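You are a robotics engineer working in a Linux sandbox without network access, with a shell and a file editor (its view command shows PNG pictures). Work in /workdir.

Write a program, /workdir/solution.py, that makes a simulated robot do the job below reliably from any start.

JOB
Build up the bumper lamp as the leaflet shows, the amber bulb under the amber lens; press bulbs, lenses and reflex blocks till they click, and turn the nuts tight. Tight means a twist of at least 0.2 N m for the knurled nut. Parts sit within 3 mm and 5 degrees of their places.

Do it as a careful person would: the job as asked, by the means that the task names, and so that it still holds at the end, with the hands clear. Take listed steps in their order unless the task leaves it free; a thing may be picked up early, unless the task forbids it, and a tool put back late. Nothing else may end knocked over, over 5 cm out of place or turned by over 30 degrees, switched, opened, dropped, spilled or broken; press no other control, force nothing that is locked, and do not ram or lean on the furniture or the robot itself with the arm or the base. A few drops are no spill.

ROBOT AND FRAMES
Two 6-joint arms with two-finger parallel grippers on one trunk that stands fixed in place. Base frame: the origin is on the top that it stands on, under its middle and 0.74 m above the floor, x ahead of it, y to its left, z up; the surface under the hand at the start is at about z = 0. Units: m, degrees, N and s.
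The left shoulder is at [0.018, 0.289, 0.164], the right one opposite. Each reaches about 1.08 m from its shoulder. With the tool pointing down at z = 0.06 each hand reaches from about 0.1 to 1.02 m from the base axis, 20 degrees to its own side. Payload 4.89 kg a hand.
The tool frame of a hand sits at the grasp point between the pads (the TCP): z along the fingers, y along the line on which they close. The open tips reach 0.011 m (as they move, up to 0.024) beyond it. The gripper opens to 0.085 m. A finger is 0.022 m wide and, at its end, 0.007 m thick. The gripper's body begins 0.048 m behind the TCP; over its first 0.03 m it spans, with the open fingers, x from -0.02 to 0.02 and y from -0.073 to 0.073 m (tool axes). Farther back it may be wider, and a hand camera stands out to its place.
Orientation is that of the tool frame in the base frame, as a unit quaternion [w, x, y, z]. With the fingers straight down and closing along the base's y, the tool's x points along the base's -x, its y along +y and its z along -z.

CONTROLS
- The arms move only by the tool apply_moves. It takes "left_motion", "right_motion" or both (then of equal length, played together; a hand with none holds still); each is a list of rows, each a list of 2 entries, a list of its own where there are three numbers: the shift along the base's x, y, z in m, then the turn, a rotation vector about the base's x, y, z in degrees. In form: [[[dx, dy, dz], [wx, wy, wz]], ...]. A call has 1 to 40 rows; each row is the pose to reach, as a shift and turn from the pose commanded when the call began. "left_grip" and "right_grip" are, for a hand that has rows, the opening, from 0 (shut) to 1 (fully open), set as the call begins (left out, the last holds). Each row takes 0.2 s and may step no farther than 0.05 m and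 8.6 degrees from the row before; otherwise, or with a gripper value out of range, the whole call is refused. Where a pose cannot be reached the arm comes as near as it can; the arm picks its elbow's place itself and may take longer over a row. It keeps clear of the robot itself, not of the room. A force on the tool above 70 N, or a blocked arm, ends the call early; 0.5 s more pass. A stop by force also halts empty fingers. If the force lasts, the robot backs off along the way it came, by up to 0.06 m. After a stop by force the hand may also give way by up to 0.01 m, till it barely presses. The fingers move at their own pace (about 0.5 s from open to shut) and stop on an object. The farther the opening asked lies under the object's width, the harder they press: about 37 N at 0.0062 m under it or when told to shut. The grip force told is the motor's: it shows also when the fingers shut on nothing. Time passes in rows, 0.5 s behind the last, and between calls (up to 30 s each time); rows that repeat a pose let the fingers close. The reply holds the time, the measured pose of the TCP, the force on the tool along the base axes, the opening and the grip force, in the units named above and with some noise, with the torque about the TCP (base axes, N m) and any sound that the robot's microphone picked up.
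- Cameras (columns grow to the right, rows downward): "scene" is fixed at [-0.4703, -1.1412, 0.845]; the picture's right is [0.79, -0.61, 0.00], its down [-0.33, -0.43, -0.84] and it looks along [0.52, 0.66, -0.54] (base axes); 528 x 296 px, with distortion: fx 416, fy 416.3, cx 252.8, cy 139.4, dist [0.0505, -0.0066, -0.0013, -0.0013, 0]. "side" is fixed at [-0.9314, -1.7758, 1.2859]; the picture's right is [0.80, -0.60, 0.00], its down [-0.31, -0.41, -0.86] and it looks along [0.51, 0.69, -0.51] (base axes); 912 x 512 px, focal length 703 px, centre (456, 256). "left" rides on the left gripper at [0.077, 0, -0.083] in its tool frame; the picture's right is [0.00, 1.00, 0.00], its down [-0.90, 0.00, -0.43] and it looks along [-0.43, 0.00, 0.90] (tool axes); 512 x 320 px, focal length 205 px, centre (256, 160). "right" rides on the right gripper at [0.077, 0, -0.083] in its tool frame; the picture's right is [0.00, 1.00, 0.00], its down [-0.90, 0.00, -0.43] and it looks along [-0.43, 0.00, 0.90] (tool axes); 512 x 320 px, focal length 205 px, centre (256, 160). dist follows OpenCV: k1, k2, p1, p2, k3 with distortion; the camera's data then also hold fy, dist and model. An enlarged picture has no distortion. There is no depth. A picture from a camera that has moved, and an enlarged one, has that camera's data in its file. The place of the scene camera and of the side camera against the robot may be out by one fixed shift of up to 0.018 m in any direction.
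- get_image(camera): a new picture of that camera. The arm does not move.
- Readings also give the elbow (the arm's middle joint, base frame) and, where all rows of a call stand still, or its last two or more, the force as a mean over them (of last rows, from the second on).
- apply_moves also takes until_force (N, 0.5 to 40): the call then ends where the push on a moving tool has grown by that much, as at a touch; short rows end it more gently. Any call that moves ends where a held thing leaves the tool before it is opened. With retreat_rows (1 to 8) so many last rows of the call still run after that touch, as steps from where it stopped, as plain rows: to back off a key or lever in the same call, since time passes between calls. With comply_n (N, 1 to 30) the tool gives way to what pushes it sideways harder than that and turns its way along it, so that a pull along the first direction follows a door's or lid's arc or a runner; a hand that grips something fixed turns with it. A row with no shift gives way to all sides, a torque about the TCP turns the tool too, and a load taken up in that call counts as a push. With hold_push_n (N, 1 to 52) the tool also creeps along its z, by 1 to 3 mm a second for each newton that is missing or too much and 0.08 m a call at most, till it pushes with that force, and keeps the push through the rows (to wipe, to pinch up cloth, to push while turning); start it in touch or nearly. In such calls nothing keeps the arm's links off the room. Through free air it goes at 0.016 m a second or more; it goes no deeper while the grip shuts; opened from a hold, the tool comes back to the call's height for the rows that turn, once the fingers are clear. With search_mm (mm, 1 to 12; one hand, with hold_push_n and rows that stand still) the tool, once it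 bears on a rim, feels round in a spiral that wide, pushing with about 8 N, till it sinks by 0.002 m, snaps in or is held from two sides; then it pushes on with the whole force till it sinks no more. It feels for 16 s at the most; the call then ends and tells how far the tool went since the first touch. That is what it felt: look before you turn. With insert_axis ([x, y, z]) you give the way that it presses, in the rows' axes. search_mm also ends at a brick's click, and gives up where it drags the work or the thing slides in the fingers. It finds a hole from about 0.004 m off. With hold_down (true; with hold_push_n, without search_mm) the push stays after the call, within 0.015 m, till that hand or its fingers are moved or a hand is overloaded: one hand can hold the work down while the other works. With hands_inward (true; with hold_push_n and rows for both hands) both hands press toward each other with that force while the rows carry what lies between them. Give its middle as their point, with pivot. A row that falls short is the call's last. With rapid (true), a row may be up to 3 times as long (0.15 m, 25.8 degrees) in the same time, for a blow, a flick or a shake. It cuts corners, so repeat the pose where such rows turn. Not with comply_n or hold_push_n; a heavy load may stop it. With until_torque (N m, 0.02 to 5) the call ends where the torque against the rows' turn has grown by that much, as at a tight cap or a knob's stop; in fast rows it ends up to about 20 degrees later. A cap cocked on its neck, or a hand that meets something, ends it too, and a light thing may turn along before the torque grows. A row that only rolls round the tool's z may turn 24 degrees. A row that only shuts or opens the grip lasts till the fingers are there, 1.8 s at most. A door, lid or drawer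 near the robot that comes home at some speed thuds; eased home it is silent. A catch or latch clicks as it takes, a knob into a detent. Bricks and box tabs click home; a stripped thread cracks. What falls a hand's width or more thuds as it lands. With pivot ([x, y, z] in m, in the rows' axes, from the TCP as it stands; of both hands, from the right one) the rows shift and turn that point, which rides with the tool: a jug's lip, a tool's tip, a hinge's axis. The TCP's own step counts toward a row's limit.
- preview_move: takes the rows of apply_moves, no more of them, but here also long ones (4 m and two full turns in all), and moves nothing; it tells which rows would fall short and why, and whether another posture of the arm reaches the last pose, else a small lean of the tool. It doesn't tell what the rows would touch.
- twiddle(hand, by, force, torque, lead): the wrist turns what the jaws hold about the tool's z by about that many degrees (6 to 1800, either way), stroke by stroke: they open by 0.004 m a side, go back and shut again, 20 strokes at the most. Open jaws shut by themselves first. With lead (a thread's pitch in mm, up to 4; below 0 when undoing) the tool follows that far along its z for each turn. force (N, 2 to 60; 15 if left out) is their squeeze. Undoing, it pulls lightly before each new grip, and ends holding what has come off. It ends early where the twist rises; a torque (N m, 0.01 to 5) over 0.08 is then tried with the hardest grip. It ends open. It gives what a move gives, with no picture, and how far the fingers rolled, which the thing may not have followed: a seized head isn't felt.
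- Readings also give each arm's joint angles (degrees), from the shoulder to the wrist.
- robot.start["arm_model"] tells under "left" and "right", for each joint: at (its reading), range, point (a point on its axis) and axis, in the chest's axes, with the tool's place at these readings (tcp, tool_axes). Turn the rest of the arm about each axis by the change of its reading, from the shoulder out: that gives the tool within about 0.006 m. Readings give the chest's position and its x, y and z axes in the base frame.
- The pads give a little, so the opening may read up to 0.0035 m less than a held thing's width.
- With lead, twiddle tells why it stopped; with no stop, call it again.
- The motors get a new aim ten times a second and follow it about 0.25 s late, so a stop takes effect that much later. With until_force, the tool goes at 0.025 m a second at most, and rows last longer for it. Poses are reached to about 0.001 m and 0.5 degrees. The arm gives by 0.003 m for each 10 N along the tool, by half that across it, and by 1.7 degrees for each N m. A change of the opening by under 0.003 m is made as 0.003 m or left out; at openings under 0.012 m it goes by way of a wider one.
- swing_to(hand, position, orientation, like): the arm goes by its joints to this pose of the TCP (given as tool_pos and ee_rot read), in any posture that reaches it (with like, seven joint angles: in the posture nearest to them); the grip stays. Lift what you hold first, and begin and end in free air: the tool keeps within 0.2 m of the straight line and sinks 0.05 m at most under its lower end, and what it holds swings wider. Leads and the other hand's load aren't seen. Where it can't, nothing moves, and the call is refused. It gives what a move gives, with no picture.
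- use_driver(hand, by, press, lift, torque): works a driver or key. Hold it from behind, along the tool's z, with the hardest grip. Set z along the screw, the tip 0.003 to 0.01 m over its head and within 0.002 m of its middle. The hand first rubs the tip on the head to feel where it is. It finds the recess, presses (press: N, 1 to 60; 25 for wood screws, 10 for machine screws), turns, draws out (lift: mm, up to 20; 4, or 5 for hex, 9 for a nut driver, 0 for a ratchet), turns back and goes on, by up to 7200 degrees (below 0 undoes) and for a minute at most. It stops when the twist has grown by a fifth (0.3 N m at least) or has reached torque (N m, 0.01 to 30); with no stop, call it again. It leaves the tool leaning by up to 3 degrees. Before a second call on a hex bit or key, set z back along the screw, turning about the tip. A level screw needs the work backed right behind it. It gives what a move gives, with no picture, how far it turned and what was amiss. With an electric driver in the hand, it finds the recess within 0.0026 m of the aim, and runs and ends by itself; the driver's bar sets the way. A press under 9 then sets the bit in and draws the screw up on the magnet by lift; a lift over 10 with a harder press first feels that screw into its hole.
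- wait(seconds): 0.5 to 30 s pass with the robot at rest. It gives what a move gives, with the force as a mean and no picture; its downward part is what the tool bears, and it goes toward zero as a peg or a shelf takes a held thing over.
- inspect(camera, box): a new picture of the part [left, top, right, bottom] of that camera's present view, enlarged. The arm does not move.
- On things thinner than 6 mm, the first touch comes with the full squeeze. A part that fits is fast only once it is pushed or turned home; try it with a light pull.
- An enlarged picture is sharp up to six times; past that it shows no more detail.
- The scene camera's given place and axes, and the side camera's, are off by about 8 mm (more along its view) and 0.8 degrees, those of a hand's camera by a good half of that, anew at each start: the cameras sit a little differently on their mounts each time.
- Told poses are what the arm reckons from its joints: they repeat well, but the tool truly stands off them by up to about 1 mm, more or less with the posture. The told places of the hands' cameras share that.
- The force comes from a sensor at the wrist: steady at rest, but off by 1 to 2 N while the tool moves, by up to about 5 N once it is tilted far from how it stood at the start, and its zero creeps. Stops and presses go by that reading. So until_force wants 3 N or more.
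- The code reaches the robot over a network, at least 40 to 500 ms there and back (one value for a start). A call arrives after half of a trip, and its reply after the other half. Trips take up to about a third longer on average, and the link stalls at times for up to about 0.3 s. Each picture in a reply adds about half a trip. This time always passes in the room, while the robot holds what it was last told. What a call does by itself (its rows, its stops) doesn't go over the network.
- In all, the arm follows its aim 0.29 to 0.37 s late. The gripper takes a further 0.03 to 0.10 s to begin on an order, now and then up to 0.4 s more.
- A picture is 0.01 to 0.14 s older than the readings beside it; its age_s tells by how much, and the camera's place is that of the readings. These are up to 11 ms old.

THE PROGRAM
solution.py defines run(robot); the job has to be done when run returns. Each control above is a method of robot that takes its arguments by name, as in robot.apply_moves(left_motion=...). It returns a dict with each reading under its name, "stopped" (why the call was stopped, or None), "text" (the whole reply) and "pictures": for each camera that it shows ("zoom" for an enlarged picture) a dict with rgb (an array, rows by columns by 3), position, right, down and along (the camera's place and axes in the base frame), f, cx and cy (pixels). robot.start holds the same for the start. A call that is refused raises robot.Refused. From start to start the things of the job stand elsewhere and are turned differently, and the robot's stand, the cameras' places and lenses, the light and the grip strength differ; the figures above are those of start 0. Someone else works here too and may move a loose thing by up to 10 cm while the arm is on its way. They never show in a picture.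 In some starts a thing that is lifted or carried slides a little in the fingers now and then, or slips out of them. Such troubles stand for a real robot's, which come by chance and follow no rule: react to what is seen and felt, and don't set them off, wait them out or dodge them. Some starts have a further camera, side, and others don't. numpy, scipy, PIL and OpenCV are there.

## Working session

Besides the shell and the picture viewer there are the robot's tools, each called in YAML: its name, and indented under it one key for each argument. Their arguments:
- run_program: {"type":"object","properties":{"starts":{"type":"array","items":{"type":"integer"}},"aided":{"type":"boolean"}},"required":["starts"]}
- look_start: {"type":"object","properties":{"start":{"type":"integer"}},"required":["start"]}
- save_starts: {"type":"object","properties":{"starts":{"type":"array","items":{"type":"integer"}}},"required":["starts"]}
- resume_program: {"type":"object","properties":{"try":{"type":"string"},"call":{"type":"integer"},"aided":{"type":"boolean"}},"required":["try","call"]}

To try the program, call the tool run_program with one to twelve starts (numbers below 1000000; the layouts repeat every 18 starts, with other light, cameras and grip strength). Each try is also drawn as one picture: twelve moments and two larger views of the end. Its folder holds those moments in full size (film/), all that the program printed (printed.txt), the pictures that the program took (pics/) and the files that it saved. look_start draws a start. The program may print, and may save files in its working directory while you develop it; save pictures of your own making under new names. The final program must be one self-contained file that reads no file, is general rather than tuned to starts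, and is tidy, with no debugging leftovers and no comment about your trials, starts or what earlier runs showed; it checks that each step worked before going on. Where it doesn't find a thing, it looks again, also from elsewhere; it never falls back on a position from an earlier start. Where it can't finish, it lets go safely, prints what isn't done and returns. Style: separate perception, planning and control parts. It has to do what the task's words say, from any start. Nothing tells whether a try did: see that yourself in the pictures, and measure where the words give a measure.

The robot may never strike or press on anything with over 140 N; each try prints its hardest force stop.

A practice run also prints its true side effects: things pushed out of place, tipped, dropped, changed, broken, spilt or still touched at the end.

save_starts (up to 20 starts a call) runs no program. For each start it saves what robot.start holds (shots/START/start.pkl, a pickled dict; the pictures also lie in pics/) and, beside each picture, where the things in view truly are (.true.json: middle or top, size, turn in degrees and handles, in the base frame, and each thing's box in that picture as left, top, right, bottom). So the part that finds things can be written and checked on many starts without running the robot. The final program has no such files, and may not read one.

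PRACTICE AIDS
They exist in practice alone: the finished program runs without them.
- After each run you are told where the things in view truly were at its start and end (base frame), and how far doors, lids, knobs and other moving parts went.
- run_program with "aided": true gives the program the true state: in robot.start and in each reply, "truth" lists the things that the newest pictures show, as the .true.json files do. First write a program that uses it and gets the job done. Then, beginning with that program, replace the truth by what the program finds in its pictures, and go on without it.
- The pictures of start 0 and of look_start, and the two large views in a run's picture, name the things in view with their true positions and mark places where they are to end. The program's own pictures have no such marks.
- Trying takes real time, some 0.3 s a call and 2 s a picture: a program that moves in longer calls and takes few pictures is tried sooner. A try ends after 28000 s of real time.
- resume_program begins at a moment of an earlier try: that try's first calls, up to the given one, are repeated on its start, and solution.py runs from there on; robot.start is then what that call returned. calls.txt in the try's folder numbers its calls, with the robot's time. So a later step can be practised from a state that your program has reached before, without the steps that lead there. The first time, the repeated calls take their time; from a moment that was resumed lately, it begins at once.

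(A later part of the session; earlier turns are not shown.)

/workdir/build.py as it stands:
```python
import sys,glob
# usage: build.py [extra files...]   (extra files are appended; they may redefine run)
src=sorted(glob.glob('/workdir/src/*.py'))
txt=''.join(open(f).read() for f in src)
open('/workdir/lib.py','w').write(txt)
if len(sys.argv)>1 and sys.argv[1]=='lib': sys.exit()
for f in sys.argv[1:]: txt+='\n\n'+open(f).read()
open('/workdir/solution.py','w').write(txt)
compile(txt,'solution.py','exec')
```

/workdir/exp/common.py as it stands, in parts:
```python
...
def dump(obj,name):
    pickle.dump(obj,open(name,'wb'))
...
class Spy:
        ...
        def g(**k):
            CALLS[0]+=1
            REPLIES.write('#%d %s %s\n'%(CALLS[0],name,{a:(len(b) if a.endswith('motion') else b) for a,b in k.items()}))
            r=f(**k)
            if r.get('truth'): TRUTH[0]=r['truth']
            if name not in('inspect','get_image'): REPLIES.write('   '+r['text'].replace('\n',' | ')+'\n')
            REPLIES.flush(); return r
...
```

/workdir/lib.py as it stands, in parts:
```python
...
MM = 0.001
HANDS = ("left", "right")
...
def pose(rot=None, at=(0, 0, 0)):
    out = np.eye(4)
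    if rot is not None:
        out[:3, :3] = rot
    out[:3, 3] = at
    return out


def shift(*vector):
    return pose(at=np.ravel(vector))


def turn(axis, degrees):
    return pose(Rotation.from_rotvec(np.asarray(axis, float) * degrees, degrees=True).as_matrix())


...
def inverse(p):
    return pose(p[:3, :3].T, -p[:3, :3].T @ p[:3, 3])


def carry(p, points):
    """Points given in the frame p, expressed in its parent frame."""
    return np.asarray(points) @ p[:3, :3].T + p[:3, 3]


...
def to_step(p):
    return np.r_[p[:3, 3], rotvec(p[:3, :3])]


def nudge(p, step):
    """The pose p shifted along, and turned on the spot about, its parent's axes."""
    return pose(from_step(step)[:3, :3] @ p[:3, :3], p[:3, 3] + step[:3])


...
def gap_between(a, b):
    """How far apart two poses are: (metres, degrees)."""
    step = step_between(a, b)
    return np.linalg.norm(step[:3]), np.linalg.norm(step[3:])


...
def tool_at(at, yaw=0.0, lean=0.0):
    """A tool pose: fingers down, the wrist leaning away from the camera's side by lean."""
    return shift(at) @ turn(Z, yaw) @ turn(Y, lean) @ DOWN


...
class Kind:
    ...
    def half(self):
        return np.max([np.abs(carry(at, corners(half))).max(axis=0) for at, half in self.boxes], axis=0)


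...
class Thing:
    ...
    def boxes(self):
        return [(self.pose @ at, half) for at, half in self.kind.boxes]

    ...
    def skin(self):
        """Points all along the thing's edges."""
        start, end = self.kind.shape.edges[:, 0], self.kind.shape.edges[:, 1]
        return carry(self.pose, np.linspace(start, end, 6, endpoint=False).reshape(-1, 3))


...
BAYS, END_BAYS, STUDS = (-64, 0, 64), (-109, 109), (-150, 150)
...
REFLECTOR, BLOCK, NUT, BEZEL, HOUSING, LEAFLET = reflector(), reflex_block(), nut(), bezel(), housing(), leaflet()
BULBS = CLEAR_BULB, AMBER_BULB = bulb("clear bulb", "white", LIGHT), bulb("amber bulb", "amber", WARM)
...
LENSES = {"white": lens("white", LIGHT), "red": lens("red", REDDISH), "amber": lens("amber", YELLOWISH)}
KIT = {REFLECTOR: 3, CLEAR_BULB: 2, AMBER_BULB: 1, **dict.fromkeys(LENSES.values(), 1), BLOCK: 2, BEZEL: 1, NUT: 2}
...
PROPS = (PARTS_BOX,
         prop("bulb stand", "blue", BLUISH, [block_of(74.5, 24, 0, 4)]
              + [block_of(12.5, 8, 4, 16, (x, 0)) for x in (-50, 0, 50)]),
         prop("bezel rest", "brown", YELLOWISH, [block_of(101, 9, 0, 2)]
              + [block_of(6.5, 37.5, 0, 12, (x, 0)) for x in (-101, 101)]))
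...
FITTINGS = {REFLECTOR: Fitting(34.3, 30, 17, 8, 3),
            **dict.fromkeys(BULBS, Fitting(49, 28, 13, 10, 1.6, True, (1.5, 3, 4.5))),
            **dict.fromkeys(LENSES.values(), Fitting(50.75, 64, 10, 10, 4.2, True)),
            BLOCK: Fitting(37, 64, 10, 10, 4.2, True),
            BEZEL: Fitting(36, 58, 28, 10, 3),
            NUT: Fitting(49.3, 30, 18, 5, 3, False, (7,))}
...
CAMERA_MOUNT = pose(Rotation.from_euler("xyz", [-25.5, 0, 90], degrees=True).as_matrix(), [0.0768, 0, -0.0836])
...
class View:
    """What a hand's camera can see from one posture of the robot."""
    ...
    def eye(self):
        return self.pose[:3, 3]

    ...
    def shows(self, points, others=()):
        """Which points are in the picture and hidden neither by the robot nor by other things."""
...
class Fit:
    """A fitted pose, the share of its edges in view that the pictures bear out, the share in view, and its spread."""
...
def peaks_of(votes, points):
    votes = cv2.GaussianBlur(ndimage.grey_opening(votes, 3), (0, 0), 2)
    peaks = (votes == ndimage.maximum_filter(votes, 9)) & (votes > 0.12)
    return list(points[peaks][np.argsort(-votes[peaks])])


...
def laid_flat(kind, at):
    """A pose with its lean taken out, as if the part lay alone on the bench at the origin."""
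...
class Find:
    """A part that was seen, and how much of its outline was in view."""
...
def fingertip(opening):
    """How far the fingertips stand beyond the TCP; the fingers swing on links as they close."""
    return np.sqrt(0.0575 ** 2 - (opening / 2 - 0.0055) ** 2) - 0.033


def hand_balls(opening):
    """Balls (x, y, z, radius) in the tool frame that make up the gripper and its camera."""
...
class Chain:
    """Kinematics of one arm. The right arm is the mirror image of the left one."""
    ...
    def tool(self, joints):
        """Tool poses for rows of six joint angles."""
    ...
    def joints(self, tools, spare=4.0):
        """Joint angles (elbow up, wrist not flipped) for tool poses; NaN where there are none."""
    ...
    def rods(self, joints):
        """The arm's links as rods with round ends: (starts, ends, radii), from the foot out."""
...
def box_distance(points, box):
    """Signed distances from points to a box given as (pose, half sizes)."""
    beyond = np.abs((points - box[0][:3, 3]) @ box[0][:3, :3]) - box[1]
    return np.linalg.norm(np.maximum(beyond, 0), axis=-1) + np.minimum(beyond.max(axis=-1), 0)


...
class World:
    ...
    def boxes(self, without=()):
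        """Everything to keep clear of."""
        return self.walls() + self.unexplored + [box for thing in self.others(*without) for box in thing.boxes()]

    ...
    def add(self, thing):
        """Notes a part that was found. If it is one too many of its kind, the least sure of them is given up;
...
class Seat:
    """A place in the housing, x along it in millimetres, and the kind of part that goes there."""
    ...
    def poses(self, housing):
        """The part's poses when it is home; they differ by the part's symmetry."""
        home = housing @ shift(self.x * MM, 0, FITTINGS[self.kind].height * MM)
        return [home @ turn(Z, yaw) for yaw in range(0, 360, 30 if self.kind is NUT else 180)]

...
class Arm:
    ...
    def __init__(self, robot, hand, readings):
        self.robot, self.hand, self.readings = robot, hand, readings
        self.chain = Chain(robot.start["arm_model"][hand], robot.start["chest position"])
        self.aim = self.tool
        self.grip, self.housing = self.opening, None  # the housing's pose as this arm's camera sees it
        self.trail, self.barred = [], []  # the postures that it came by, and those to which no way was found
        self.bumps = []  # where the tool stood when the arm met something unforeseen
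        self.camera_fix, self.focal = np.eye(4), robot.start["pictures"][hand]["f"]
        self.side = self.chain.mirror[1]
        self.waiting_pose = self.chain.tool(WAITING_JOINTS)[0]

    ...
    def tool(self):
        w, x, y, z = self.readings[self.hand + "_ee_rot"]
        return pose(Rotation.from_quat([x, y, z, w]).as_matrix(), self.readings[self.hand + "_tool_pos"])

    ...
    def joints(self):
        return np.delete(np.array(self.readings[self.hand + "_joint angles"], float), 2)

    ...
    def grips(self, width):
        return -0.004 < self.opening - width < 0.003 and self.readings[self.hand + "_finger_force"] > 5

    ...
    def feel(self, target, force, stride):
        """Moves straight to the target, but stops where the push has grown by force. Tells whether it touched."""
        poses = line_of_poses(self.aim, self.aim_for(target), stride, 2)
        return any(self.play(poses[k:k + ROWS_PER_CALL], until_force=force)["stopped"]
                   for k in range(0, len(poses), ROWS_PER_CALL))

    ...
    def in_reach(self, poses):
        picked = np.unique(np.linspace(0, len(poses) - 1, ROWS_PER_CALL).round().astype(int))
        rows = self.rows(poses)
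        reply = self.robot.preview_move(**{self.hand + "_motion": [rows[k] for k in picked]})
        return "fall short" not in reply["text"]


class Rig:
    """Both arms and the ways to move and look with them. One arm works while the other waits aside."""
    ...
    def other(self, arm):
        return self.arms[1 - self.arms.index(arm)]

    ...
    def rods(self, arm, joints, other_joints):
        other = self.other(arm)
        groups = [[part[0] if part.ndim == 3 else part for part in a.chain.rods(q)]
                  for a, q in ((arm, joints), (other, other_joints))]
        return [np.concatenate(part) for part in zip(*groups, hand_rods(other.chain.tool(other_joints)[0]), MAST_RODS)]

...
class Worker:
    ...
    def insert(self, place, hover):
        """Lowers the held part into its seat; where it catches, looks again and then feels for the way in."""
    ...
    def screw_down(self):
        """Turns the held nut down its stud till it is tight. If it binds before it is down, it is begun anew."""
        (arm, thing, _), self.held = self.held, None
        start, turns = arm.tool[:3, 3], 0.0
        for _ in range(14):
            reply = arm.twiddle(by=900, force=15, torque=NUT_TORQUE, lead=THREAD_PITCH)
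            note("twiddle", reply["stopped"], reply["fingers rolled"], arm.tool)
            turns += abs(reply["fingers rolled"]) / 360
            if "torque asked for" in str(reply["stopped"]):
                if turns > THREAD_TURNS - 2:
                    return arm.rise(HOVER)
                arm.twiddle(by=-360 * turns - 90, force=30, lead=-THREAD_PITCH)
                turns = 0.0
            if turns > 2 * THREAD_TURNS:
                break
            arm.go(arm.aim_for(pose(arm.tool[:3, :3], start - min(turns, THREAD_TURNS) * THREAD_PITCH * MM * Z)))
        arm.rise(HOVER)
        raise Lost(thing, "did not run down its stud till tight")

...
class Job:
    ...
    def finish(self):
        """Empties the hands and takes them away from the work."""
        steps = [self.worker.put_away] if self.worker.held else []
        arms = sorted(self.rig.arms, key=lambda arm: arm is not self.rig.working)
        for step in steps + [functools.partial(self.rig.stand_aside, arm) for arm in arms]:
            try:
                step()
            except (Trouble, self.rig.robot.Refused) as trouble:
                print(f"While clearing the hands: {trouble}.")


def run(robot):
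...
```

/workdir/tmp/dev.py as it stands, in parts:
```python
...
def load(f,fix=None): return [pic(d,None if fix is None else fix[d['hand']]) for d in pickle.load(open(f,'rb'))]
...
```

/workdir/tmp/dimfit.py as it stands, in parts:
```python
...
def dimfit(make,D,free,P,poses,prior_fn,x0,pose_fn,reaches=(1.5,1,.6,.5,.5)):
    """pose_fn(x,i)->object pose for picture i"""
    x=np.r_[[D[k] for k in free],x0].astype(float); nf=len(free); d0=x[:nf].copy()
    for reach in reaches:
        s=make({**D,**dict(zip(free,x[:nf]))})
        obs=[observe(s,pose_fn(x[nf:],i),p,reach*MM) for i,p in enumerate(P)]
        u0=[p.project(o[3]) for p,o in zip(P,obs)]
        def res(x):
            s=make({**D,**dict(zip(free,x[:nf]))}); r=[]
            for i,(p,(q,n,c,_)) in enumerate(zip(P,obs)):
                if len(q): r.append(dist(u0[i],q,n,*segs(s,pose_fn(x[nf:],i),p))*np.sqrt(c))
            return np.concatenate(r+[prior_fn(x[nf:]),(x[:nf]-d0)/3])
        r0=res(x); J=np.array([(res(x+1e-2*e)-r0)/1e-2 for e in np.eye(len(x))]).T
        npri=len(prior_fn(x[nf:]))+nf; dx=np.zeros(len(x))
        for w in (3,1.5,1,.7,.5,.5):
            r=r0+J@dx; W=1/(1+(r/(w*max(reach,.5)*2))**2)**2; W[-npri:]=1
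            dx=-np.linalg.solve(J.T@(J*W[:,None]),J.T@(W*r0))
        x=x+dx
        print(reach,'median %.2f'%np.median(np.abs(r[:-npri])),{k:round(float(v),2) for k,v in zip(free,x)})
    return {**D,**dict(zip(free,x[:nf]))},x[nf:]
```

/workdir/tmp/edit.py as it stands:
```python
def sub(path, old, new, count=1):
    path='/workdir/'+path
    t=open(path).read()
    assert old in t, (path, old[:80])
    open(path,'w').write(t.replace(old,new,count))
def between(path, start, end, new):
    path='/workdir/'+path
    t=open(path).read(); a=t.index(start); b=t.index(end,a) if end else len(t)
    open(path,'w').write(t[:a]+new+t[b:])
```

```bash
cd /workdir; python3 build.py exp/common.py; cat > tmp/layouts.py <<'E'
import glob,pickle,re
out={}
for d in sorted(glob.glob('/workdir/runs/02[1-9]_start*')):
    n=int(d.split('start')[1])%18
    fs=sorted(glob.glob(d+'/state_*.pkl'),key=lambda f:int(f.split('_')[-1][:-4]))
    if not fs: continue
    s=pickle.load(open(fs[0],'rb'))
    if len(s['things'])==19 and not any(t['fitted'] for t in s['things']): out[n]=s
print(sorted(out)); pickle.dump(out,open('/workdir/tmp/layouts.pkl','wb'))
E
python3 tmp/layouts.py
cat > tmp/mock.py <<'E'
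"""Dry runs of planning and control with made-up perception. usage: mock.py libfile first last"""
import sys,pickle,time,traceback,importlib.util,os
os.environ['OMP_NUM_THREADS']=os.environ['OPENBLAS_NUM_THREADS']='1'
spec=importlib.util.spec_from_file_location('lib',sys.argv[1]); lib=importlib.util.module_from_spec(spec); sys.modules['lib']=lib; spec.loader.exec_module(lib)
from lib import *
cv2.setNumThreads(1)
L=pickle.load(open('/workdir/tmp/layouts.pkl','rb'))
K={k.name:k for k in list(KIT)+[BEZEL,HOUSING,LEAFLET]+list(PROPS)}
LOG=[]; EVENTS=[]
def fmt(x):
    if isinstance(x,np.ndarray):
        if x.shape==(4,4): x=to_step(x)
        if x.shape==(6,): x=x*[1e3,1e3,1e3,1,1,1]
        return '['+' '.join('%.4g'%v for v in x.ravel().round(4))+']'
    if isinstance(x,(tuple,list)): return '('+' '.join(map(fmt,x))+')'
    return '%.4g'%x if isinstance(x,float) else str(x)
def note(*a): LOG.append('#%d '%S.calls+' '.join(map(fmt,a)))
def event(*a): note('EVENT',*a); EVENTS.append(fmt(a))
lib.note=note; lib.keep=lambda *a,**k:None; lib.print=lambda *a:note('PRINT',*a)
def noisy(p,s=0.0005,a=0.4): return nudge(p,np.r_[rng.normal(0,s,2),rng.normal(0,s/2),rng.normal(0,a/3,2),rng.normal(0,a)])
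def pen(t,others):
    sk=t.skin(); return min([box_distance(sk,b).min() for o in others for b in o.boxes()]+[min(box_distance(o.skin(),b).min() for b in t.boxes()) for o in others if o.kind in KIT])
class Sim:
    class Refused(Exception): pass
    def __init__(self,seed):
        s=L[sorted(L)[seed%len(L)]]; self.calls=0; self.time=0
        self.things=[Thing(K[t['kind']],t['pose'].copy()) for t in s['things']]; self.H=self.things[0].pose
        for t in self.things:
            if t.kind in LENSES.values() and rng.random()<.5: t.pose=t.pose@turn(Y,180)
        self.chain={h:Chain(s['start']['arm_model'][h],s['start']['chest position']) for h in HANDS}
        self.cmd={'left':tool_at([.548,.121,.294]+rng.normal(0,.02,3)),'right':tool_at([.594,-.541,.365]+rng.normal(0,.02,3))}
        self.tool=dict(self.cmd); self.q={h:self.chain[h].joints(self.cmd[h],0)[0] for h in HANDS}
        self.open={h:.085 for h in HANDS}; self.held={h:None for h in HANDS}; self.clicked=set(); self.turns={}
        self.slip=rng.choice([0,0.015,0.03]); self.move_at=rng.integers(60,400) if rng.random()<.6 else -1
        for t in self.things:
            if t.kind in KIT and t.kind is not BEZEL and rng.random()<.15: self.displace(t)
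        self.start={**self.reply(),**s['start']}
    def free(self,t,gap=0.001):
        c=t.at; return (pen(t,[o for o in self.things if o is not t and np.linalg.norm(o.at-c)<.4])>gap and box_distance(c,(self.H@shift(0,-.075,0),np.array([.75,.35,.2])))<0
            and c[0]<self.H[0,3]+.32 and min(np.linalg.norm(c[:2]-k.base[:2]) for k in self.chain.values())>.115 and np.linalg.norm(c[:2])>.09)
    def displace(self,t):
        old=t.pose
        for _ in range(30):
            t.pose=nudge(old,np.r_[rng.uniform(-.07,.07,2),0,0,0,rng.uniform(-30,30)])
            if self.free(t,.015): return True
        t.pose=old
    def land(self,t):
        if t.kind is BEZEL: rests=[shift(0,0,t.kind.half[2])@turn(Z,np.degrees(np.arctan2(t.pose[1,0],t.pose[0,0])))]
        else: rests=t.kind.rests+[r@turn(X,180) for r in t.kind.rests if t.kind not in BULBS]
        at=t.at*[1,1,0]
        for k in range(3000):
            t.pose=shift(at+np.r_[rng.normal(0,.02+k*.0005,2),0])@turn(Z,rng.uniform(-1,1)*(20 if t.kind is BEZEL else 180))@rests[rng.integers(len(rests))]
            if self.free(t): return
    def reply(self,**more):
        r=dict(stopped=None,text='',**{}); r.update(more)
        for h in HANDS:
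            x,y,z,w=Rotation.from_matrix(self.tool[h][:3,:3]).as_quat()
            r.update({h+'_ee_rot':[w,x,y,z],h+'_tool_pos':self.tool[h][:3,3].round(4),h+'_joint angles':np.insert(self.q[h],2,0).round(1),h+'_opening':self.open[h],h+'_force':[0,0,0],h+'_finger_force':39 if self.held[h] else 0})
        return r
    def home(self,t):
        loc=carry(inverse(self.H),t.at)
        xs=BAYS if t.kind is REFLECTOR or t.kind in BULBS or t.kind in LENSES.values() else END_BAYS if t.kind is BLOCK else STUDS if t.kind is NUT else (0,)
        for x in xs:
            if np.hypot(loc[0]-x*MM,loc[1])<.003 and t.pose[2,2]>.99: return min(Seat(t.kind,x).poses(self.H),key=lambda p:gap_between(p,t.pose)[1])
    def grip(self,h,o):
        if self.held[h]:
            t,_,w=self.held[h]
            if o>w:
                self.held[h]=None; home=self.home(t)
                if home is not None and t.at[2]-home[2,3]<.009: t.pose=home; t.fitted=True
                elif t.skin()[:,2].min()<.004: t.pose=shift(t.at*[1,1,0])@laid_flat(t.kind,t.pose)
                else: event('let go in the air',t.kind.name,t.pose); self.land(t)
            else: return
        elif o<self.open[h]:
            for t in self.things:
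                if t.kind not in KIT or t.fitted or np.linalg.norm(t.at-self.tool[h][:3,3])>.2: continue
                p=carry(inverse(self.tool[h]),np.concatenate([carry(t.pose,np.linspace(t.kind.shape.edges[:,0],t.kind.shape.edges[:,1],40).reshape(-1,3))]))
                p=p[np.abs(p[:,1])<self.open[h]/2+.001] if t.kind is BEZEL else p
                m=(np.abs(p[:,0])<.03)&(p[:,2]<.03)&(np.abs(p[:,1])<self.open[h]/2+.001)
                if m.sum()>5 and p[m,1].min()<0<p[m,1].max():
                    w=np.ptp(p[m,1])
                    if w>o and w<self.open[h]+.001:
                        self.held[h]=t,shift(0,-(p[m,1].max()+p[m,1].min())/2,0)@inverse(self.tool[h])@t.pose,w; self.open[h]=w-.001; return
        self.open[h]=o
    def apply_moves(self,**k):
        self.calls+=1
        if self.calls>2500: raise RuntimeError('too many calls')
        if self.calls==self.move_at:
            c=[t for t in self.things if t.kind in KIT and t.kind is not BEZEL and not t.fitted and all(not v or v[0] is not t for v in self.held.values()) and all(np.linalg.norm(t.at-p[:3,3])>.15 for p in self.tool.values())]
            if c: t=c[rng.integers(len(c))]; self.displace(t); note('MOVED',t.kind.name,t.pose)
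        h='left' if 'left_motion' in k else 'right'; rows=k[h+'_motion']; base=last=self.cmd[h]
        ps=[nudge(base,np.r_[a,b]) for a,b in rows]
        if not 1<=len(ps)<=40: event('refused rows'); raise self.Refused('rows')
        for p in ps:
            f,a=gap_between(last,p); last=p
            if f>.05 or a>8.6: event('refused step',f,a); raise self.Refused('step')
        if h+'_grip' in k: self.grip(h,k[h+'_grip']*.085)
        self.time+=1+.2*len(ps); more={}; hit=False
        for i,p in enumerate(ps):
            q=self.chain[h].joints(p,0)[0]
            if np.isnan(q[0]): event('out of reach',h,p); self.cmd[h]=ps[-1]; return self.reply()
            if np.abs(q-self.q[h]).max()>60: event('joint jump',h,q,self.q[h])
            self.cmd[h]=p; self.tool[h]=noisy(p,.0002,.15); self.q[h]=q
            t=self.held[h] and self.held[h][0]
            if t: t.pose=self.tool[h]@self.held[h][1]
            tip=carry(p,[0,0,fingertip(self.open[h])])
            if 'until_force' in k:
                stop=False
                if t: home=self.home(t); stop=t.skin()[:,2].min()<.0005 or (home is not None and t.at[2]<home[2,3]+(.007 if t.kind is NUT else .001))
                elif self.open[h]<.002:
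                    for o in self.things:
                        if o.fitted and FITTINGS[o.kind].clicks and np.linalg.norm((o.at-tip)[:2])<.004 and tip[2]<o.at[2]+o.kind.half[2]:
                            stop=True
                            if k['until_force']>20 and id(o) not in self.clicked: self.clicked.add(id(o)); more['heard']='snap'
                if stop: more['stopped']='the force on the tool changed'; break
            elif t and len(ps)>1 and t.at[2]>.05 and rng.random()<self.slip*(3 if i==0 else 0)+self.slip/8:
                self.held[h]=None; self.open[h]-=.005; self.land(t); note('SLIP',t.kind.name,t.pose); self.cmd[h]=self.tool[h]
                more['stopped']='the held thing left the tool; the commanded pose is now the measured one'; break
            if not hit and p[2,3]<.35:
                b=hand_balls(self.open[h]); c=carry(p,b[:,:3]); sk=t.skin()[::5] if t and self.home(t) is None else None
                for o in self.things:
                    if o is t or np.linalg.norm(o.at-p[:3,3])>.45 or (self.open[h]<.002 and o.fitted and np.linalg.norm((o.at-tip)[:2])<.004): continue
                    d=min((box_distance(c,x)-b[:,3]).min() for x in o.boxes()); e=min(box_distance(sk,x).min() for x in o.boxes()) if sk is not None else 1
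                    if min(d,e)<-.0025: hit=True; event('collision',h,'hand' if d<e else t.kind.name,o.kind.name,min(d,e),'until_force' in k); break
        return self.reply(**more)
    def preview_move(self,**k): self.calls+=1; return dict(text='fall short' if rng.random()<.2 else 'in reach')
    def twiddle(self,hand,by,**k):
        self.calls+=1
        if self.held[hand]: self.grip(hand,.034); self.turns[hand]=0
        self.turns[hand]+=1; done=self.turns[hand]>2
        return self.reply(**{'fingers rolled':350 if done else 900,'stopped':'torque asked for' if done else None})
def picture(self,arm,around=None):
    S.calls+=1; S.time+=.5
    v=View(arm.tool@CAMERA_MOUNT,arm.focal,arm.tool,arm.opening,self.rods(arm,arm.joints,self.other(arm).joints)); v.hand,v.told=arm.hand,v.pose; v.open_pixels=lambda *a:None
    return v
lib.Rig.picture=picture
def seen(t,p):
    sk=t.skin()[::7]; return p.shows(sk,[o for o in S.things if o is not t and np.linalg.norm(o.at-t.at)<.4]).mean()
def nearest(at,kinds,reach):
    c=[t for t in S.things if t.kind in kinds and not t.fitted and np.linalg.norm(t.at-at)<reach]
    return min(c,key=lambda t:np.linalg.norm(t.at-at),default=None)
def alike(t,start):
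    flips=[np.eye(4),turn(Z,180)]+([turn(Y,180),turn(X,180)] if t.kind.pattern or t.kind is NUT else [])
    if t.kind is NUT: return pose(start[:3,:3],t.at)
    return min((t.pose@f for f in flips),key=lambda p:gap_between(p,start)[1])
def unknown(known): return [t for t in S.things if t.kind in KIT and t.kind is not BEZEL and not t.fitted and all(np.linalg.norm(t.at-k.at)>.01 for k in known if k.kind in KIT and k.kind is not BEZEL)]
class MSurvey:
    def __init__(self,pictures,bench): self.pictures=pictures
    def find(self,kind,known,freedom=None): return Fit(noisy(next(t for t in S.things if t.kind is kind).pose,.001,.2),.8,1)
    def spots(self,known): return [t.at*[1,1,0]+.012*Z for t in unknown(known) if any(seen(t,p)>.6 for p in self.pictures)]
    def new_spots(self,kind,known,*a): return self.spots(known)
lib.Survey=MSurvey
lib.camera_fix=lambda ps,h:(np.eye(4),noisy(S.H,.0004,.08),6); lib.strip_colours=lambda *a:['white','red','amber']
def recognise(p,spot,kinds,known,bench):
    t=min((t for t in unknown(known) if t.kind in kinds and np.linalg.norm(t.at-spot)<.045),key=lambda t:np.linalg.norm(t.at-spot),default=None)
    if not t: return None
    s=seen(t,p); at=t.pose@(turn(Y,180) if t.kind.pattern and rng.random()<.5 else np.eye(4))
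    if (t.kind.pattern or t.kind is NUT) and at[2,2]<-.9: at=at@turn(Y,180)
    return Find(Thing(t.kind,noisy(at,.001,1),likeness=.85*np.sqrt(s)),s)
lib.recognise=recognise
lib.recognise_fallen=lambda ps,spot,kind,known,bench:max(filter(None,[recognise(p,spot,[kind],known,bench) for p in ps]),key=lambda f:f.likeness,default=None)
lib.fallen_bezel=lambda ps,last,known:Fit(noisy(next(t for t in S.things if t.kind is BEZEL).pose),.8,1)
def settled_fit(kind,start,ps,others):
    t=nearest(start[:3,3],[kind],.012)
    return Fit(noisy(alike(t,start)),.85,seen(t,ps[-1])) if t else Fit(start,.1,1)
lib.settled_fit=settled_fit; lib.scan_edges=lambda shape,poses,*a,**k:poses[:1]
lib.held_fit=lambda kind,exp,p:Fit(noisy(alike(S.held[p.hand][0],exp),.0002,.1),.8,1)
lib.fit_edges=lambda shape,start,*a:Fit(start,.8 if any(t.fitted and np.linalg.norm(t.at-start[:3,3])<.004 for t in S.things) else .1,1)
lib.ripple=lambda p,th,end:.02*(nearest(th.at,[th.kind],.02).pose[:3,2]@th.pose[:3,2]*end>0)
os.makedirs('/workdir/tmp/mock',exist_ok=True)
for seed in range(int(sys.argv[2]),int(sys.argv[3])+1):
    rng=np.random.default_rng(seed); LOG.clear(); EVENTS.clear(); S=Sim(seed); t0=time.process_time()
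    try: lib.run(S)
    except Exception: event('CRASH',traceback.format_exc()[-700:])
    done=sum(t.fitted for t in S.things); open('/workdir/tmp/mock/%d.txt'%seed,'w').write('\n'.join(LOG)+'\n')
    print(seed,'layout',sorted(L)[seed%len(L)],'OK' if done==14 else 'FAIL %d'%done,'calls',S.calls,'cpu %.0f'%(time.process_time()-t0),'slips',sum('SLIP' in l for l in LOG),'noway',sum('no way' in l for l in LOG),[l for l in LOG if 'Stopped' in l or 'clearing' in l],*EVENTS[:4],flush=True)
E
cp lib.py tmp/lib_m.py; cd tmp; (timeout 550 python3 mock.py lib_m.py 0 1 & timeout 550 python3 mock.py lib_m.py 2 3; wait) 2>&1 | cut -c1-900
```

```text
[0, 1, 2, 3, 4, 5, 6, 7, 8, 9, 10, 11, 12, 14, 15, 16, 17]
0 layout 0 FAIL 11 calls 612 cpu 68 slips 3 noway 0 ['#610 PRINT Stopped: the bezel could not be fitted. Not fitted: bezel, nut, nut.'] (let go in the air amber lens [350.6 -482.8 45.68 40.83 23.28 56.36])
2 layout 2 FAIL 9 calls 555 cpu 69 slips 0 noway 2 ['#554 PRINT Stopped: the amber lens could not be found. Not fitted: amber lens, reflex block, reflex block, bezel, nut, nut.'] (collision left hand amber bulb -0.003873 False) (collision left bezel leaflet -0.004239 False) (collision left hand reflector -0.005375 True) (collision left hand housing -0.02022 True)
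1 layout 1 FAIL 11 calls 519 cpu 45 slips 0 noway 0 ['#517 PRINT Stopped: the bezel could not be fitted. Not fitted: bezel, nut, nut.'] (let go in the air white lens [278.3 -167.1 48.5 49.36 -11.57 -27.88]) (let go in the air amber lens [367.2 -284.5 42.26 36.3 -20.95 -57.07])
3 layout 3 FAIL 11 calls 558 cpu 62 slips 0 noway 0 ['#556 PRINT Stopped: the bezel could not be fitted. Not fitted: bezel, nut, nut.'] (let go in the air red lens [237.7 -60.07 48.78 38.99 -38.67 -83.66]) (let go in the air red lens [237.6 -59.82 48.57 -38.97 -38.97 84.08])
```

```bash
cd /workdir/tmp; grep -B8 -A2 "EVENT" mock/1.txt | head -14 | cut -c1-200; echo; grep -B5 -m2 "fitting the bezel" mock/1.txt | cut -c1-200; echo; grep -B4 -m3 EVENT mock/2.txt | cut -c1-200
```

```text
#231 shut 0.05961 0.06
#232 leg white lens (right False 10.1 0.006 [0 14.57 12.23 97.52 97.52 -45.48] [260 -200 26.75 -0 -0 -120])
#234 in hand 0.8 1 [0.6288 0.1957 0.7074 1.061 0.0975 -1.095]
#237 set down True [-0.2483 -0.137 -2.006 -0.0231 0.0377 -0.3242]
#239 leg white lens (right True 0.5742 0.006 [-0 0 22.2 0 180 0] [248.9 85.28 51.32 -0.0783 0.051 -90.13])
#242 refit white lens 0.1 1 [0 0 0 0 0 0]
#242 PRINT While fitting the white lens: the white lens is not where it was.
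#242 TROUBLE the white lens is not where it was
#243 EVENT let go in the air white lens [278.3 -167.1 48.5 49.36 -11.57 -27.88]
#245 spot [0.2816 -0.1579 0.012] (white lens 0.85 1 [281.1 -160.5 27.1 0.3373 0.655 120.7])
#247 refit white lens 0.85 1 [0.1576 2.067 -0.8827 0.2484 -0.3343 -0.7699]
--
#320 shut 0.05864 0.06
#321 leg amber lens (right False 9.795 0.006 [0 12.23 14.57 104.1 104.1 -37.89] [340 -300 26.75 -0 -0 -150])

#401 seated 0.8 1 [0 0 0 0 0 0]
#403 touch [0.751 0.3181 -0.6533 0.0532 0.1305 -0.0461]
#404 press 25 [0.451 -0.0819 -2.053 -0.0079 0.0127 0.0022] 0
#405 leg bezel (left True 3.784 0.006 [-35 0 16.48 0 180 0] [249 149.3 36.55 -0.0783 0.051 -90.13])
#407 refit bezel 0.85 0.1159 [0.643 0.7777 -0.8047 -0.2618 0.0545 0.4632]
#407 PRINT While fitting the bezel: the bezel is not where it was.
#407 TROUBLE the bezel is not where it was
#414 fallen bezel (0.8 1 [415.3 -30.99 11.82 11.14 9.927 80.05])
#414 leg bezel (left True 4.22 0.006 [-35 0 16.48 0 180 0] [249 149.3 36.55 -0.0783 0.051 -90.13])
#417 refit bezel 0.85 0.1159 [0.0729 -0.2372 -0.1123 0.0287 -0.0747 0.1402]
#417 PRINT While fitting the bezel: the bezel is not where it was.

#188 leg amber bulb (left True 5.791 0.006 [-11.11 -13.53 21.21 -56.63 119.8 26.41] [249.1 315 53.44 0.1293 0.1806 90.06])
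#192 refit amber bulb 0.85 1 [-0.2644 2.535 -0.4322 -0.0494 0.4217 1.533]
#192 joint 0.85 1 [-1.317 -1.262 -0.0667 0.4194 0.2035 -0.2588]
#194 down False [0.6721 -0.0567 0.0645 -0.1013 0.0186 -0.1924]
#195 EVENT collision left hand amber bulb -0.003873 False
#195 shut 0.01901 0.02
#196 leg amber bulb (left True 3.43 0.006 [-10.94 -13.66 21.21 -57.38 119.5 26.76] [249.1 315 53.44 0.1293 0.1806 90.06])
#197 EVENT collision left bezel leaflet -0.004239 False
#199 in hand 0.8 1 [-127 4.856 -121.6 -7.014 -84.83 -56.78]
#199 no way
#199 leg amber bulb None
#200 EVENT collision left hand reflector -0.005375 True
```

```bash
cd /workdir/tmp; python3 - <<'E'
from edit import *
between('tmp/mock.py',"                p=carry(inverse(self.tool[h]),np.concatenate(","        self.open[h]=o\n","""                tip=fingertip(min(self.open[h],.05)); g=np.stack(np.meshgrid(np.linspace(-.011,.011,7),np.arange(-self.open[h]/2,self.open[h]/2,.0005),np.linspace(tip-.03,tip-.001,9)),-1).reshape(-1,3)
                m=np.min([box_distance(carry(self.tool[h],g),b) for b in t.boxes()],axis=0)<0
                if m.sum()>5:
                    lo,hi=g[m,1].min(),g[m,1].max(); w=hi-lo
                    if t.kind is NUT and w>.024 and w<.04: w=.0255
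                    if t.kind in BULBS and w>.018 and w<.03: w=.02
                    if w>o:
                        self.held[h]=t,shift(0,-(lo+hi)/2,0)@inverse(self.tool[h])@t.pose,w; self.open[h]=w-.001; return
""")
sub('tmp/mock.py',".85,seen(t,ps[-1])) if t",".85,1 if kind is BEZEL else seen(t,ps[-1])) if t")
E
(timeout 550 python3 mock.py lib_m.py 0 2 & timeout 550 python3 mock.py lib_m.py 3 5; wait) 2>&1 | cut -c1-700
```

```text
3 layout 3 OK calls 460 cpu 48 slips 0 noway 0 []
0 layout 0 OK calls 541 cpu 72 slips 3 noway 0 []
4 layout 4 OK calls 479 cpu 63 slips 0 noway 0 []
1 layout 1 OK calls 451 cpu 49 slips 0 noway 0 []
5 layout 5 OK calls 442 cpu 57 slips 0 noway 0 []
2 layout 2 OK calls 490 cpu 72 slips 0 noway 0 []
```

```bash
cd /workdir; rm -rf src_029; cp -r src src_029; cd tmp; nohup nice -n 15 python3 mock.py lib_m.py 6 200 > mock_a.log 2>&1 &
(sleep 240; top -b -n 1 | head -14 > /tmp/top.txt) > /dev/null 2>&1 &
```

```text
(no output)
```

run_program:
  starts: [51,129,200,211,222,233]
  aided: true

```text
start 51: the program ran to its end; ended at 1660 s after 550 calls; force stops 0; side effects: none; picture: runs/029_start51/film.png
truly, at the start (base frame, m): chrome reflector middle [0.103, -0.061, 0.01], turned -131.0 degrees; chrome reflector middle [0.152, -0.229, 0.01], turned -114.0 degrees; chrome reflector middle [0.175, 0.085, 0.01], turned -147.0 degrees; lamp bezel middle [0.349, -0.209, 0.018], turned -90.0 degrees; amber bulb middle [0.38, 0.002, 0.01], turned 127.0 degrees; clear bulb middle [0.223, 0.23, 0.01], turned 68.0 degrees; clear bulb middle [0.372, 0.232, 0.01], turned 28.0 degrees; amber lamp lens middle [0.465, -0.632, 0.022], turned 94.0 degrees; red lamp lens middle [0.199, -0.532, 0.022], turned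 -134.0 degrees; white lamp lens middle [0.254, -0.762, 0.022], turned -134.0 degrees; red reflex block middle [0.387, -0.542, 0.013], turned -102.0 degrees; red reflex block middle [0.101, -0.704, 0.013], turned -70.0 degrees; knurled nut middle [0.298, -0.662, 0.008], turned -114.0 degrees; knurled nut middle [0.094, -0.639, 0.008], turned 108.0 degrees; leaflet middle [0.569, -0.209, 0.133], turned -79.0 degrees; bulb stand middle [0.315, 0.07, 0.008], turned -90.0 degrees
truly, at the end (base frame, m): chrome reflector middle [0.25, -0.186, 0.034], turned -90.0 degrees; chrome reflector middle [0.25, -0.25, 0.034], turned -90.0 degrees; lamp bezel middle [0.25, -0.251, 0.036], turned -90.0 degrees; amber bulb middle [0.25, -0.186, 0.049], turned 90.0 degrees; clear bulb middle [0.25, -0.25, 0.049], turned 90.0 degrees; amber lamp lens middle [0.25, -0.186, 0.051], turned 90.0 degrees; red lamp lens middle [0.25, -0.25, 0.051], turned -90.0 degrees; white lamp lens middle [0.25, -0.314, 0.051], turned -90.0 degrees; red reflex block middle [0.25, -0.359, 0.037], turned -90.0 degrees; red reflex block middle [0.25, -0.141, 0.037], turned 91.0 degrees; knurled nut middle [0.25, -0.4, 0.05], turned -121.0 degrees; knurled nut middle [0.25, -0.1, 0.049], turned 41.0 degrees
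The lamp is built up.

start 129: the program ran to its end; ended at 1366 s after 471 calls; force stops 0; side effects: none; picture: runs/029_start129/film.png
truly, at the start (base frame, m): chrome reflector middle [0.435, 0.647, 0.01], turned 13.0 degrees; chrome reflector middle [0.254, 0.727, 0.01], turned -81.0 degrees; chrome reflector middle [0.397, 0.502, 0.01], turned 20.0 degrees; lamp bezel middle [0.37, 0.25, 0.018], turned -90.0 degrees; amber bulb middle [0.319, 0.461, 0.01], turned 167.0 degrees; clear bulb middle [0.22, 0.528, 0.01], turned -76.0 degrees; clear bulb middle [0.332, 0.694, 0.01], turned -131.0 degrees; amber lamp lens middle [0.337, -0.154, 0.022], turned 156.0 degrees; red lamp lens middle [0.238, -0.048, 0.022], turned 72.0 degrees; white lamp lens middle [0.021, -0.193, 0.022], turned -81.0 degrees; red reflex block middle [0.265, -0.254, 0.013], turned 46.0 degrees; red reflex block middle [0.328, -0.03, 0.013], turned -86.0 degrees; knurled nut middle [0.44, 0.031, 0.008], turned -35.0 degrees; knurled nut middle [0.25, 0.027, 0.008], turned -6.0 degrees; leaflet middle [0.592, 0.18, 0.133], turned -96.0 degrees; bezel rest middle [0.37, 0.25, 0.006], turned -90.0 degrees
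truly, at the end (base frame, m): chrome reflector middle [0.25, 0.25, 0.034], turned 90.0 degrees; chrome reflector middle [0.25, 0.314, 0.034], turned -90.0 degrees; chrome reflector middle [0.251, 0.186, 0.034], turned 90.0 degrees; lamp bezel middle [0.25, 0.251, 0.036], turned 90.0 degrees; amber bulb middle [0.25, 0.314, 0.049], turned -90.0 degrees; clear bulb middle [0.25, 0.25, 0.049], turned -90.0 degrees; clear bulb middle [0.25, 0.186, 0.049], turned -91.0 degrees; amber lamp lens middle [0.25, 0.314, 0.051], turned -90.0 degrees; red lamp lens middle [0.25, 0.25, 0.051], turned -90.0 degrees; white lamp lens middle [0.25, 0.186, 0.051], turned -90.0 degrees; red reflex block middle [0.25, 0.359, 0.037], turned -90.0 degrees; red reflex block middle [0.25, 0.141, 0.037], turned 91.0 degrees; knurled nut middle [0.25, 0.4, 0.049], turned -19.0 degrees; knurled nut middle [0.25, 0.1, 0.049], turned 132.0 degrees
While fitting the reflex block: the right hand lost what it held.
While fitting the reflex block: the reflex block slipped out of the fingers.
The lamp is built up.

start 200: the program ran to its end; ended at 1456 s after 503 calls; force stops 0; side effects: none; picture: runs/029_start200/film.png
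truly, at the start (base frame, m): chrome reflector middle [0.216, 0.586, 0.01], turned 56.0 degrees; chrome reflector middle [0.1, 0.716, 0.01], turned -55.0 degrees; chrome reflector middle [0.4, 0.621, 0.01], turned 117.0 degrees; lamp bezel middle [0.399, 0.208, 0.018], turned -104.0 degrees; amber bulb middle [0.424, 0.416, 0.01], turned -15.0 degrees; clear bulb middle [0.143, 0.582, 0.01], turned -48.0 degrees; clear bulb middle [0.396, 0.728, 0.01], turned -17.0 degrees; amber lamp lens middle [0.202, -0.169, 0.022], turned -170.0 degrees; red lamp lens middle [0.412, -0.138, 0.022], turned -84.0 degrees; white lamp lens middle [0.142, 0.234, 0.022], turned -124.0 degrees; red reflex block middle [0.262, -0.08, 0.013], turned 123.0 degrees; red reflex block middle [0.097, 0.05, 0.013], turned 65.0 degrees; knurled nut middle [0.32, -0.051, 0.008], turned 78.0 degrees; knurled nut middle [0.256, -0.297, 0.008], turned -154.0 degrees; bezel rest middle [0.399, 0.208, 0.006], turned -104.0 degrees; bulb stand middle [0.315, 0.57, 0.008], turned -90.0 degrees
truly, at the end (base frame, m): chrome reflector middle [0.25, 0.314, 0.034], turned 90.0 degrees; chrome reflector middle [0.25, 0.25, 0.034], turned -90.0 degrees; chrome reflector middle [0.251, 0.186, 0.034], turned 90.0 degrees; lamp bezel middle [0.251, 0.251, 0.036], turned -90.0 degrees; amber bulb middle [0.25, 0.314, 0.049], turned -89.0 degrees; clear bulb middle [0.25, 0.25, 0.049], turned -91.0 degrees; clear bulb middle [0.25, 0.186, 0.049], turned -89.0 degrees; amber lamp lens middle [0.25, 0.314, 0.051], turned 90.0 degrees; red lamp lens middle [0.25, 0.25, 0.051], turned -90.0 degrees; white lamp lens middle [0.25, 0.186, 0.051], turned -90.0 degrees; red reflex block middle [0.25, 0.141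, 0.037], turned -90.0 degrees; red reflex block middle [0.25, 0.359, 0.037], turned 90.0 degrees; knurled nut middle [0.25, 0.1, 0.049], turned 38.0 degrees; knurled nut middle [0.25, 0.4, 0.049], turned 133.0 degrees
The lamp is built up.

start 211: the program ran to its end; ended at 1400 s after 450 calls; force stops 0; side effects: none; picture: runs/029_start211/film.png
truly, at the start (base frame, m): chrome reflector middle [0.404, 0.259, 0.01], turned 7.0 degrees; chrome reflector middle [0.116, 0.3, 0.01], turned 79.0 degrees; chrome reflector middle [0.128, -0.049, 0.01], turned 8.0 degrees; lamp bezel middle [0.394, -0.044, 0.015], turned -86.0 degrees; amber bulb middle [0.38, 0.378, 0.01], turned -4.0 degrees; clear bulb middle [0.164, 0.181, 0.01], turned -20.0 degrees; clear bulb middle [0.118, 0.029, 0.01], turned -41.0 degrees; amber lamp lens middle [0.352, -0.486, 0.022], turned 96.0 degrees; red lamp lens middle [0.21, -0.504, 0.022], turned -41.0 degrees; white lamp lens middle [0.283, -0.36, 0.022], turned 127.0 degrees; red reflex block middle [0.093, -0.132, 0.013], turned -51.0 degrees; red reflex block middle [0.34, -0.27, 0.013], turned -115.0 degrees; knurled nut middle [0.33, -0.636, 0.008], turned 50.0 degrees; knurled nut middle [0.462, -0.516, 0.008], turned -26.0 degrees; leaflet middle [0.59, -0.071, 0.133], turned -89.0 degrees; bezel rest middle [0.37, -0.1, 0.006], turned -90.0 degrees
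truly, at the end (base frame, m): chrome reflector middle [0.25, -0.1, 0.034], turned -90.0 degrees; chrome reflector middle [0.251, -0.036, 0.034], turned 90.0 degrees; chrome reflector middle [0.25, -0.165, 0.034], turned -90.0 degrees; lamp bezel middle [0.25, -0.1, 0.036], turned -90.0 degrees; amber bulb middle [0.25, -0.036, 0.049], turned 90.0 degrees; clear bulb middle [0.25, -0.164, 0.049], turned 89.0 degrees; clear bulb middle [0.25, -0.1, 0.049], turned 89.0 degrees; amber lamp lens middle [0.25, -0.036, 0.051], turned 90.0 degrees; red lamp lens middle [0.25, -0.1, 0.051], turned 90.0 degrees; white lamp lens middle [0.25, -0.164, 0.051], turned 90.0 degrees; red reflex block middle [0.25, -0.209, 0.037], turned -89.0 degrees; red reflex block middle [0.25, 0.009, 0.037], turned -91.0 degrees; knurled nut middle [0.25, 0.05, 0.049], turned -83.0 degrees; knurled nut middle [0.25, -0.25, 0.05], turned -176.0 degrees
The lamp is built up.

start 222: the program ran to its end; ended at 4914 s after 1400 calls; force stops 0; side effects: none; picture: runs/029_start222/film.png
truly, at the start (base frame, m): chrome reflector middle [0.154, 0.624, 0.01], turned 19.0 degrees; chrome reflector middle [0.152, 0.524, 0.01], turned 163.0 degrees; chrome reflector middle [0.274, 0.641, 0.01], turned -60.0 degrees; lamp bezel middle [0.373, 0.102, 0.018], turned -80.0 degrees; amber bulb middle [0.209, 0.367, 0.01], turned 80.0 degrees; clear bulb middle [0.37, 0.325, 0.01], turned -134.0 degrees; clear bulb middle [0.435, 0.314, 0.01], turned 127.0 degrees; amber lamp lens middle [0.318, -0.338, 0.022], turned 68.0 degrees; red lamp lens middle [0.051, -0.126, 0.022], turned -114.0 degrees; white lamp lens middle [0.371, -0.124, 0.022], turned 177.0 degrees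; red reflex block middle [0.107, 0.011, 0.013], turned 103.0 degrees; red reflex block middle [0.145, -0.135, 0.013], turned 155.0 degrees; knurled nut middle [0.469, -0.226, 0.008], turned 81.0 degrees; knurled nut middle [0.283, -0.217, 0.008], turned 19.0 degrees; leaflet middle [0.591, 0.047, 0.133], turned -91.0 degrees; bulb stand middle [0.315, 0.47, 0.008], turned -90.0 degrees
truly, at the end (base frame, m): chrome reflector middle [0.154, 0.624, 0.01], turned 19.0 degrees; chrome reflector middle [0.152, 0.524, 0.01], turned 163.0 degrees; chrome reflector middle [0.274, 0.641, 0.01], turned -60.0 degrees; lamp bezel middle [0.373, 0.102, 0.018], turned -80.0 degrees; amber bulb middle [0.209, 0.367, 0.01], turned 80.0 degrees; clear bulb middle [0.37, 0.325, 0.01], turned -134.0 degrees; clear bulb middle [0.435, 0.314, 0.01], turned 127.0 degrees; amber lamp lens middle [0.318, -0.338, 0.022], turned 68.0 degrees; red lamp lens middle [0.051, -0.126, 0.022], turned -114.0 degrees; white lamp lens middle [0.371, -0.124, 0.022], turned 177.0 degrees; red reflex block middle [0.107, 0.011, 0.013], turned 103.0 degrees; red reflex block middle [0.145, -0.135, 0.013], turned 155.0 degrees; knurled nut middle [0.469, -0.226, 0.008], turned 81.0 degrees; knurled nut middle [0.283, -0.217, 0.008], turned 19.0 degrees
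While fitting the reflector: the reflector lies where no grasp was found for it.
While fitting the reflector: the reflector could not be reached: the fingers met something.
While fitting the reflector: the reflector is not where it was.
While fitting the reflector: the reflector could not be reached: the fingers met something.
While fitting the reflector: the reflector could not be reached: the fingers met something.
While fitting the reflector: the reflector could not be reached: the fingers met something.
While fitting the reflector: the reflector lies where no grasp was found for it.
While fitting the reflector: the reflector lies where no grasp was found for it.
While fitting the reflector: the reflector is not where it was.
Stopped: the reflector could not be found. Not fitted: reflector, reflector, reflector, clear bulb, clear bulb, amber bulb, white lens, red lens, amber lens, reflex block, reflex block, bezel, nut, nut.

start 233: the program ran to its end; ended at 1344 s after 478 calls; force stops 0; side effects: none; picture: runs/029_start233/film.png
truly, at the start (base frame, m): chrome reflector middle [0.215, 0.163, 0.01], turned -131.0 degrees; chrome reflector middle [0.386, 0.374, 0.01], turned 20.0 degrees; chrome reflector middle [0.056, 0.293, 0.01], turned 101.0 degrees; lamp bezel middle [0.399, -0.112, 0.018], turned -85.0 degrees; amber bulb middle [0.494, 0.125, 0.01], turned 117.0 degrees; clear bulb middle [0.31, 0.056, 0.01], turned 142.0 degrees; clear bulb middle [0.114, 0.186, 0.01], turned 0.0 degrees; amber lamp lens middle [0.398, -0.552, 0.022], turned 159.0 degrees; red lamp lens middle [0.263, -0.339, 0.022], turned 14.0 degrees; white lamp lens middle [0.056, -0.167, 0.022], turned 27.0 degrees; red reflex block middle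 [0.423, -0.358, 0.013], turned 45.0 degrees; red reflex block middle [0.227, -0.595, 0.013], turned 4.0 degrees; knurled nut middle [0.374, -0.416, 0.008], turned -16.0 degrees; knurled nut middle [0.268, -0.426, 0.008], turned 84.0 degrees; parts box middle [0.645, -0.62, 0.05], turned -86.0 degrees; leaflet middle [0.611, -0.18, 0.133], turned -93.0 degrees
truly, at the end (base frame, m): chrome reflector middle [0.25, -0.164, 0.034], turned -90.0 degrees; chrome reflector middle [0.25, -0.1, 0.034], turned 90.0 degrees; chrome reflector middle [0.25, -0.036, 0.034], turned 90.0 degrees; lamp bezel middle [0.25, -0.1, 0.036], turned -90.0 degrees; amber bulb middle [0.25, -0.036, 0.049], turned 89.0 degrees; clear bulb middle [0.25, -0.164, 0.049], turned 91.0 degrees; clear bulb middle [0.25, -0.1, 0.049], turned 90.0 degrees; amber lamp lens middle [0.25, -0.036, 0.051], turned 90.0 degrees; red lamp lens middle [0.25, -0.1, 0.051], turned -90.0 degrees; white lamp lens middle [0.25, -0.164, 0.051], turned 90.0 degrees; red reflex block middle [0.25, -0.209, 0.037], turned 90.0 degrees; red reflex block middle [0.25, 0.009, 0.037], turned 90.0 degrees; knurled nut middle [0.25, 0.05, 0.049], turned -119.0 degrees; knurled nut middle [0.25, -0.25, 0.049], turned -106.0 degrees
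While fitting the white lens: the white lens is not where it was.
The lamp is built up.
```

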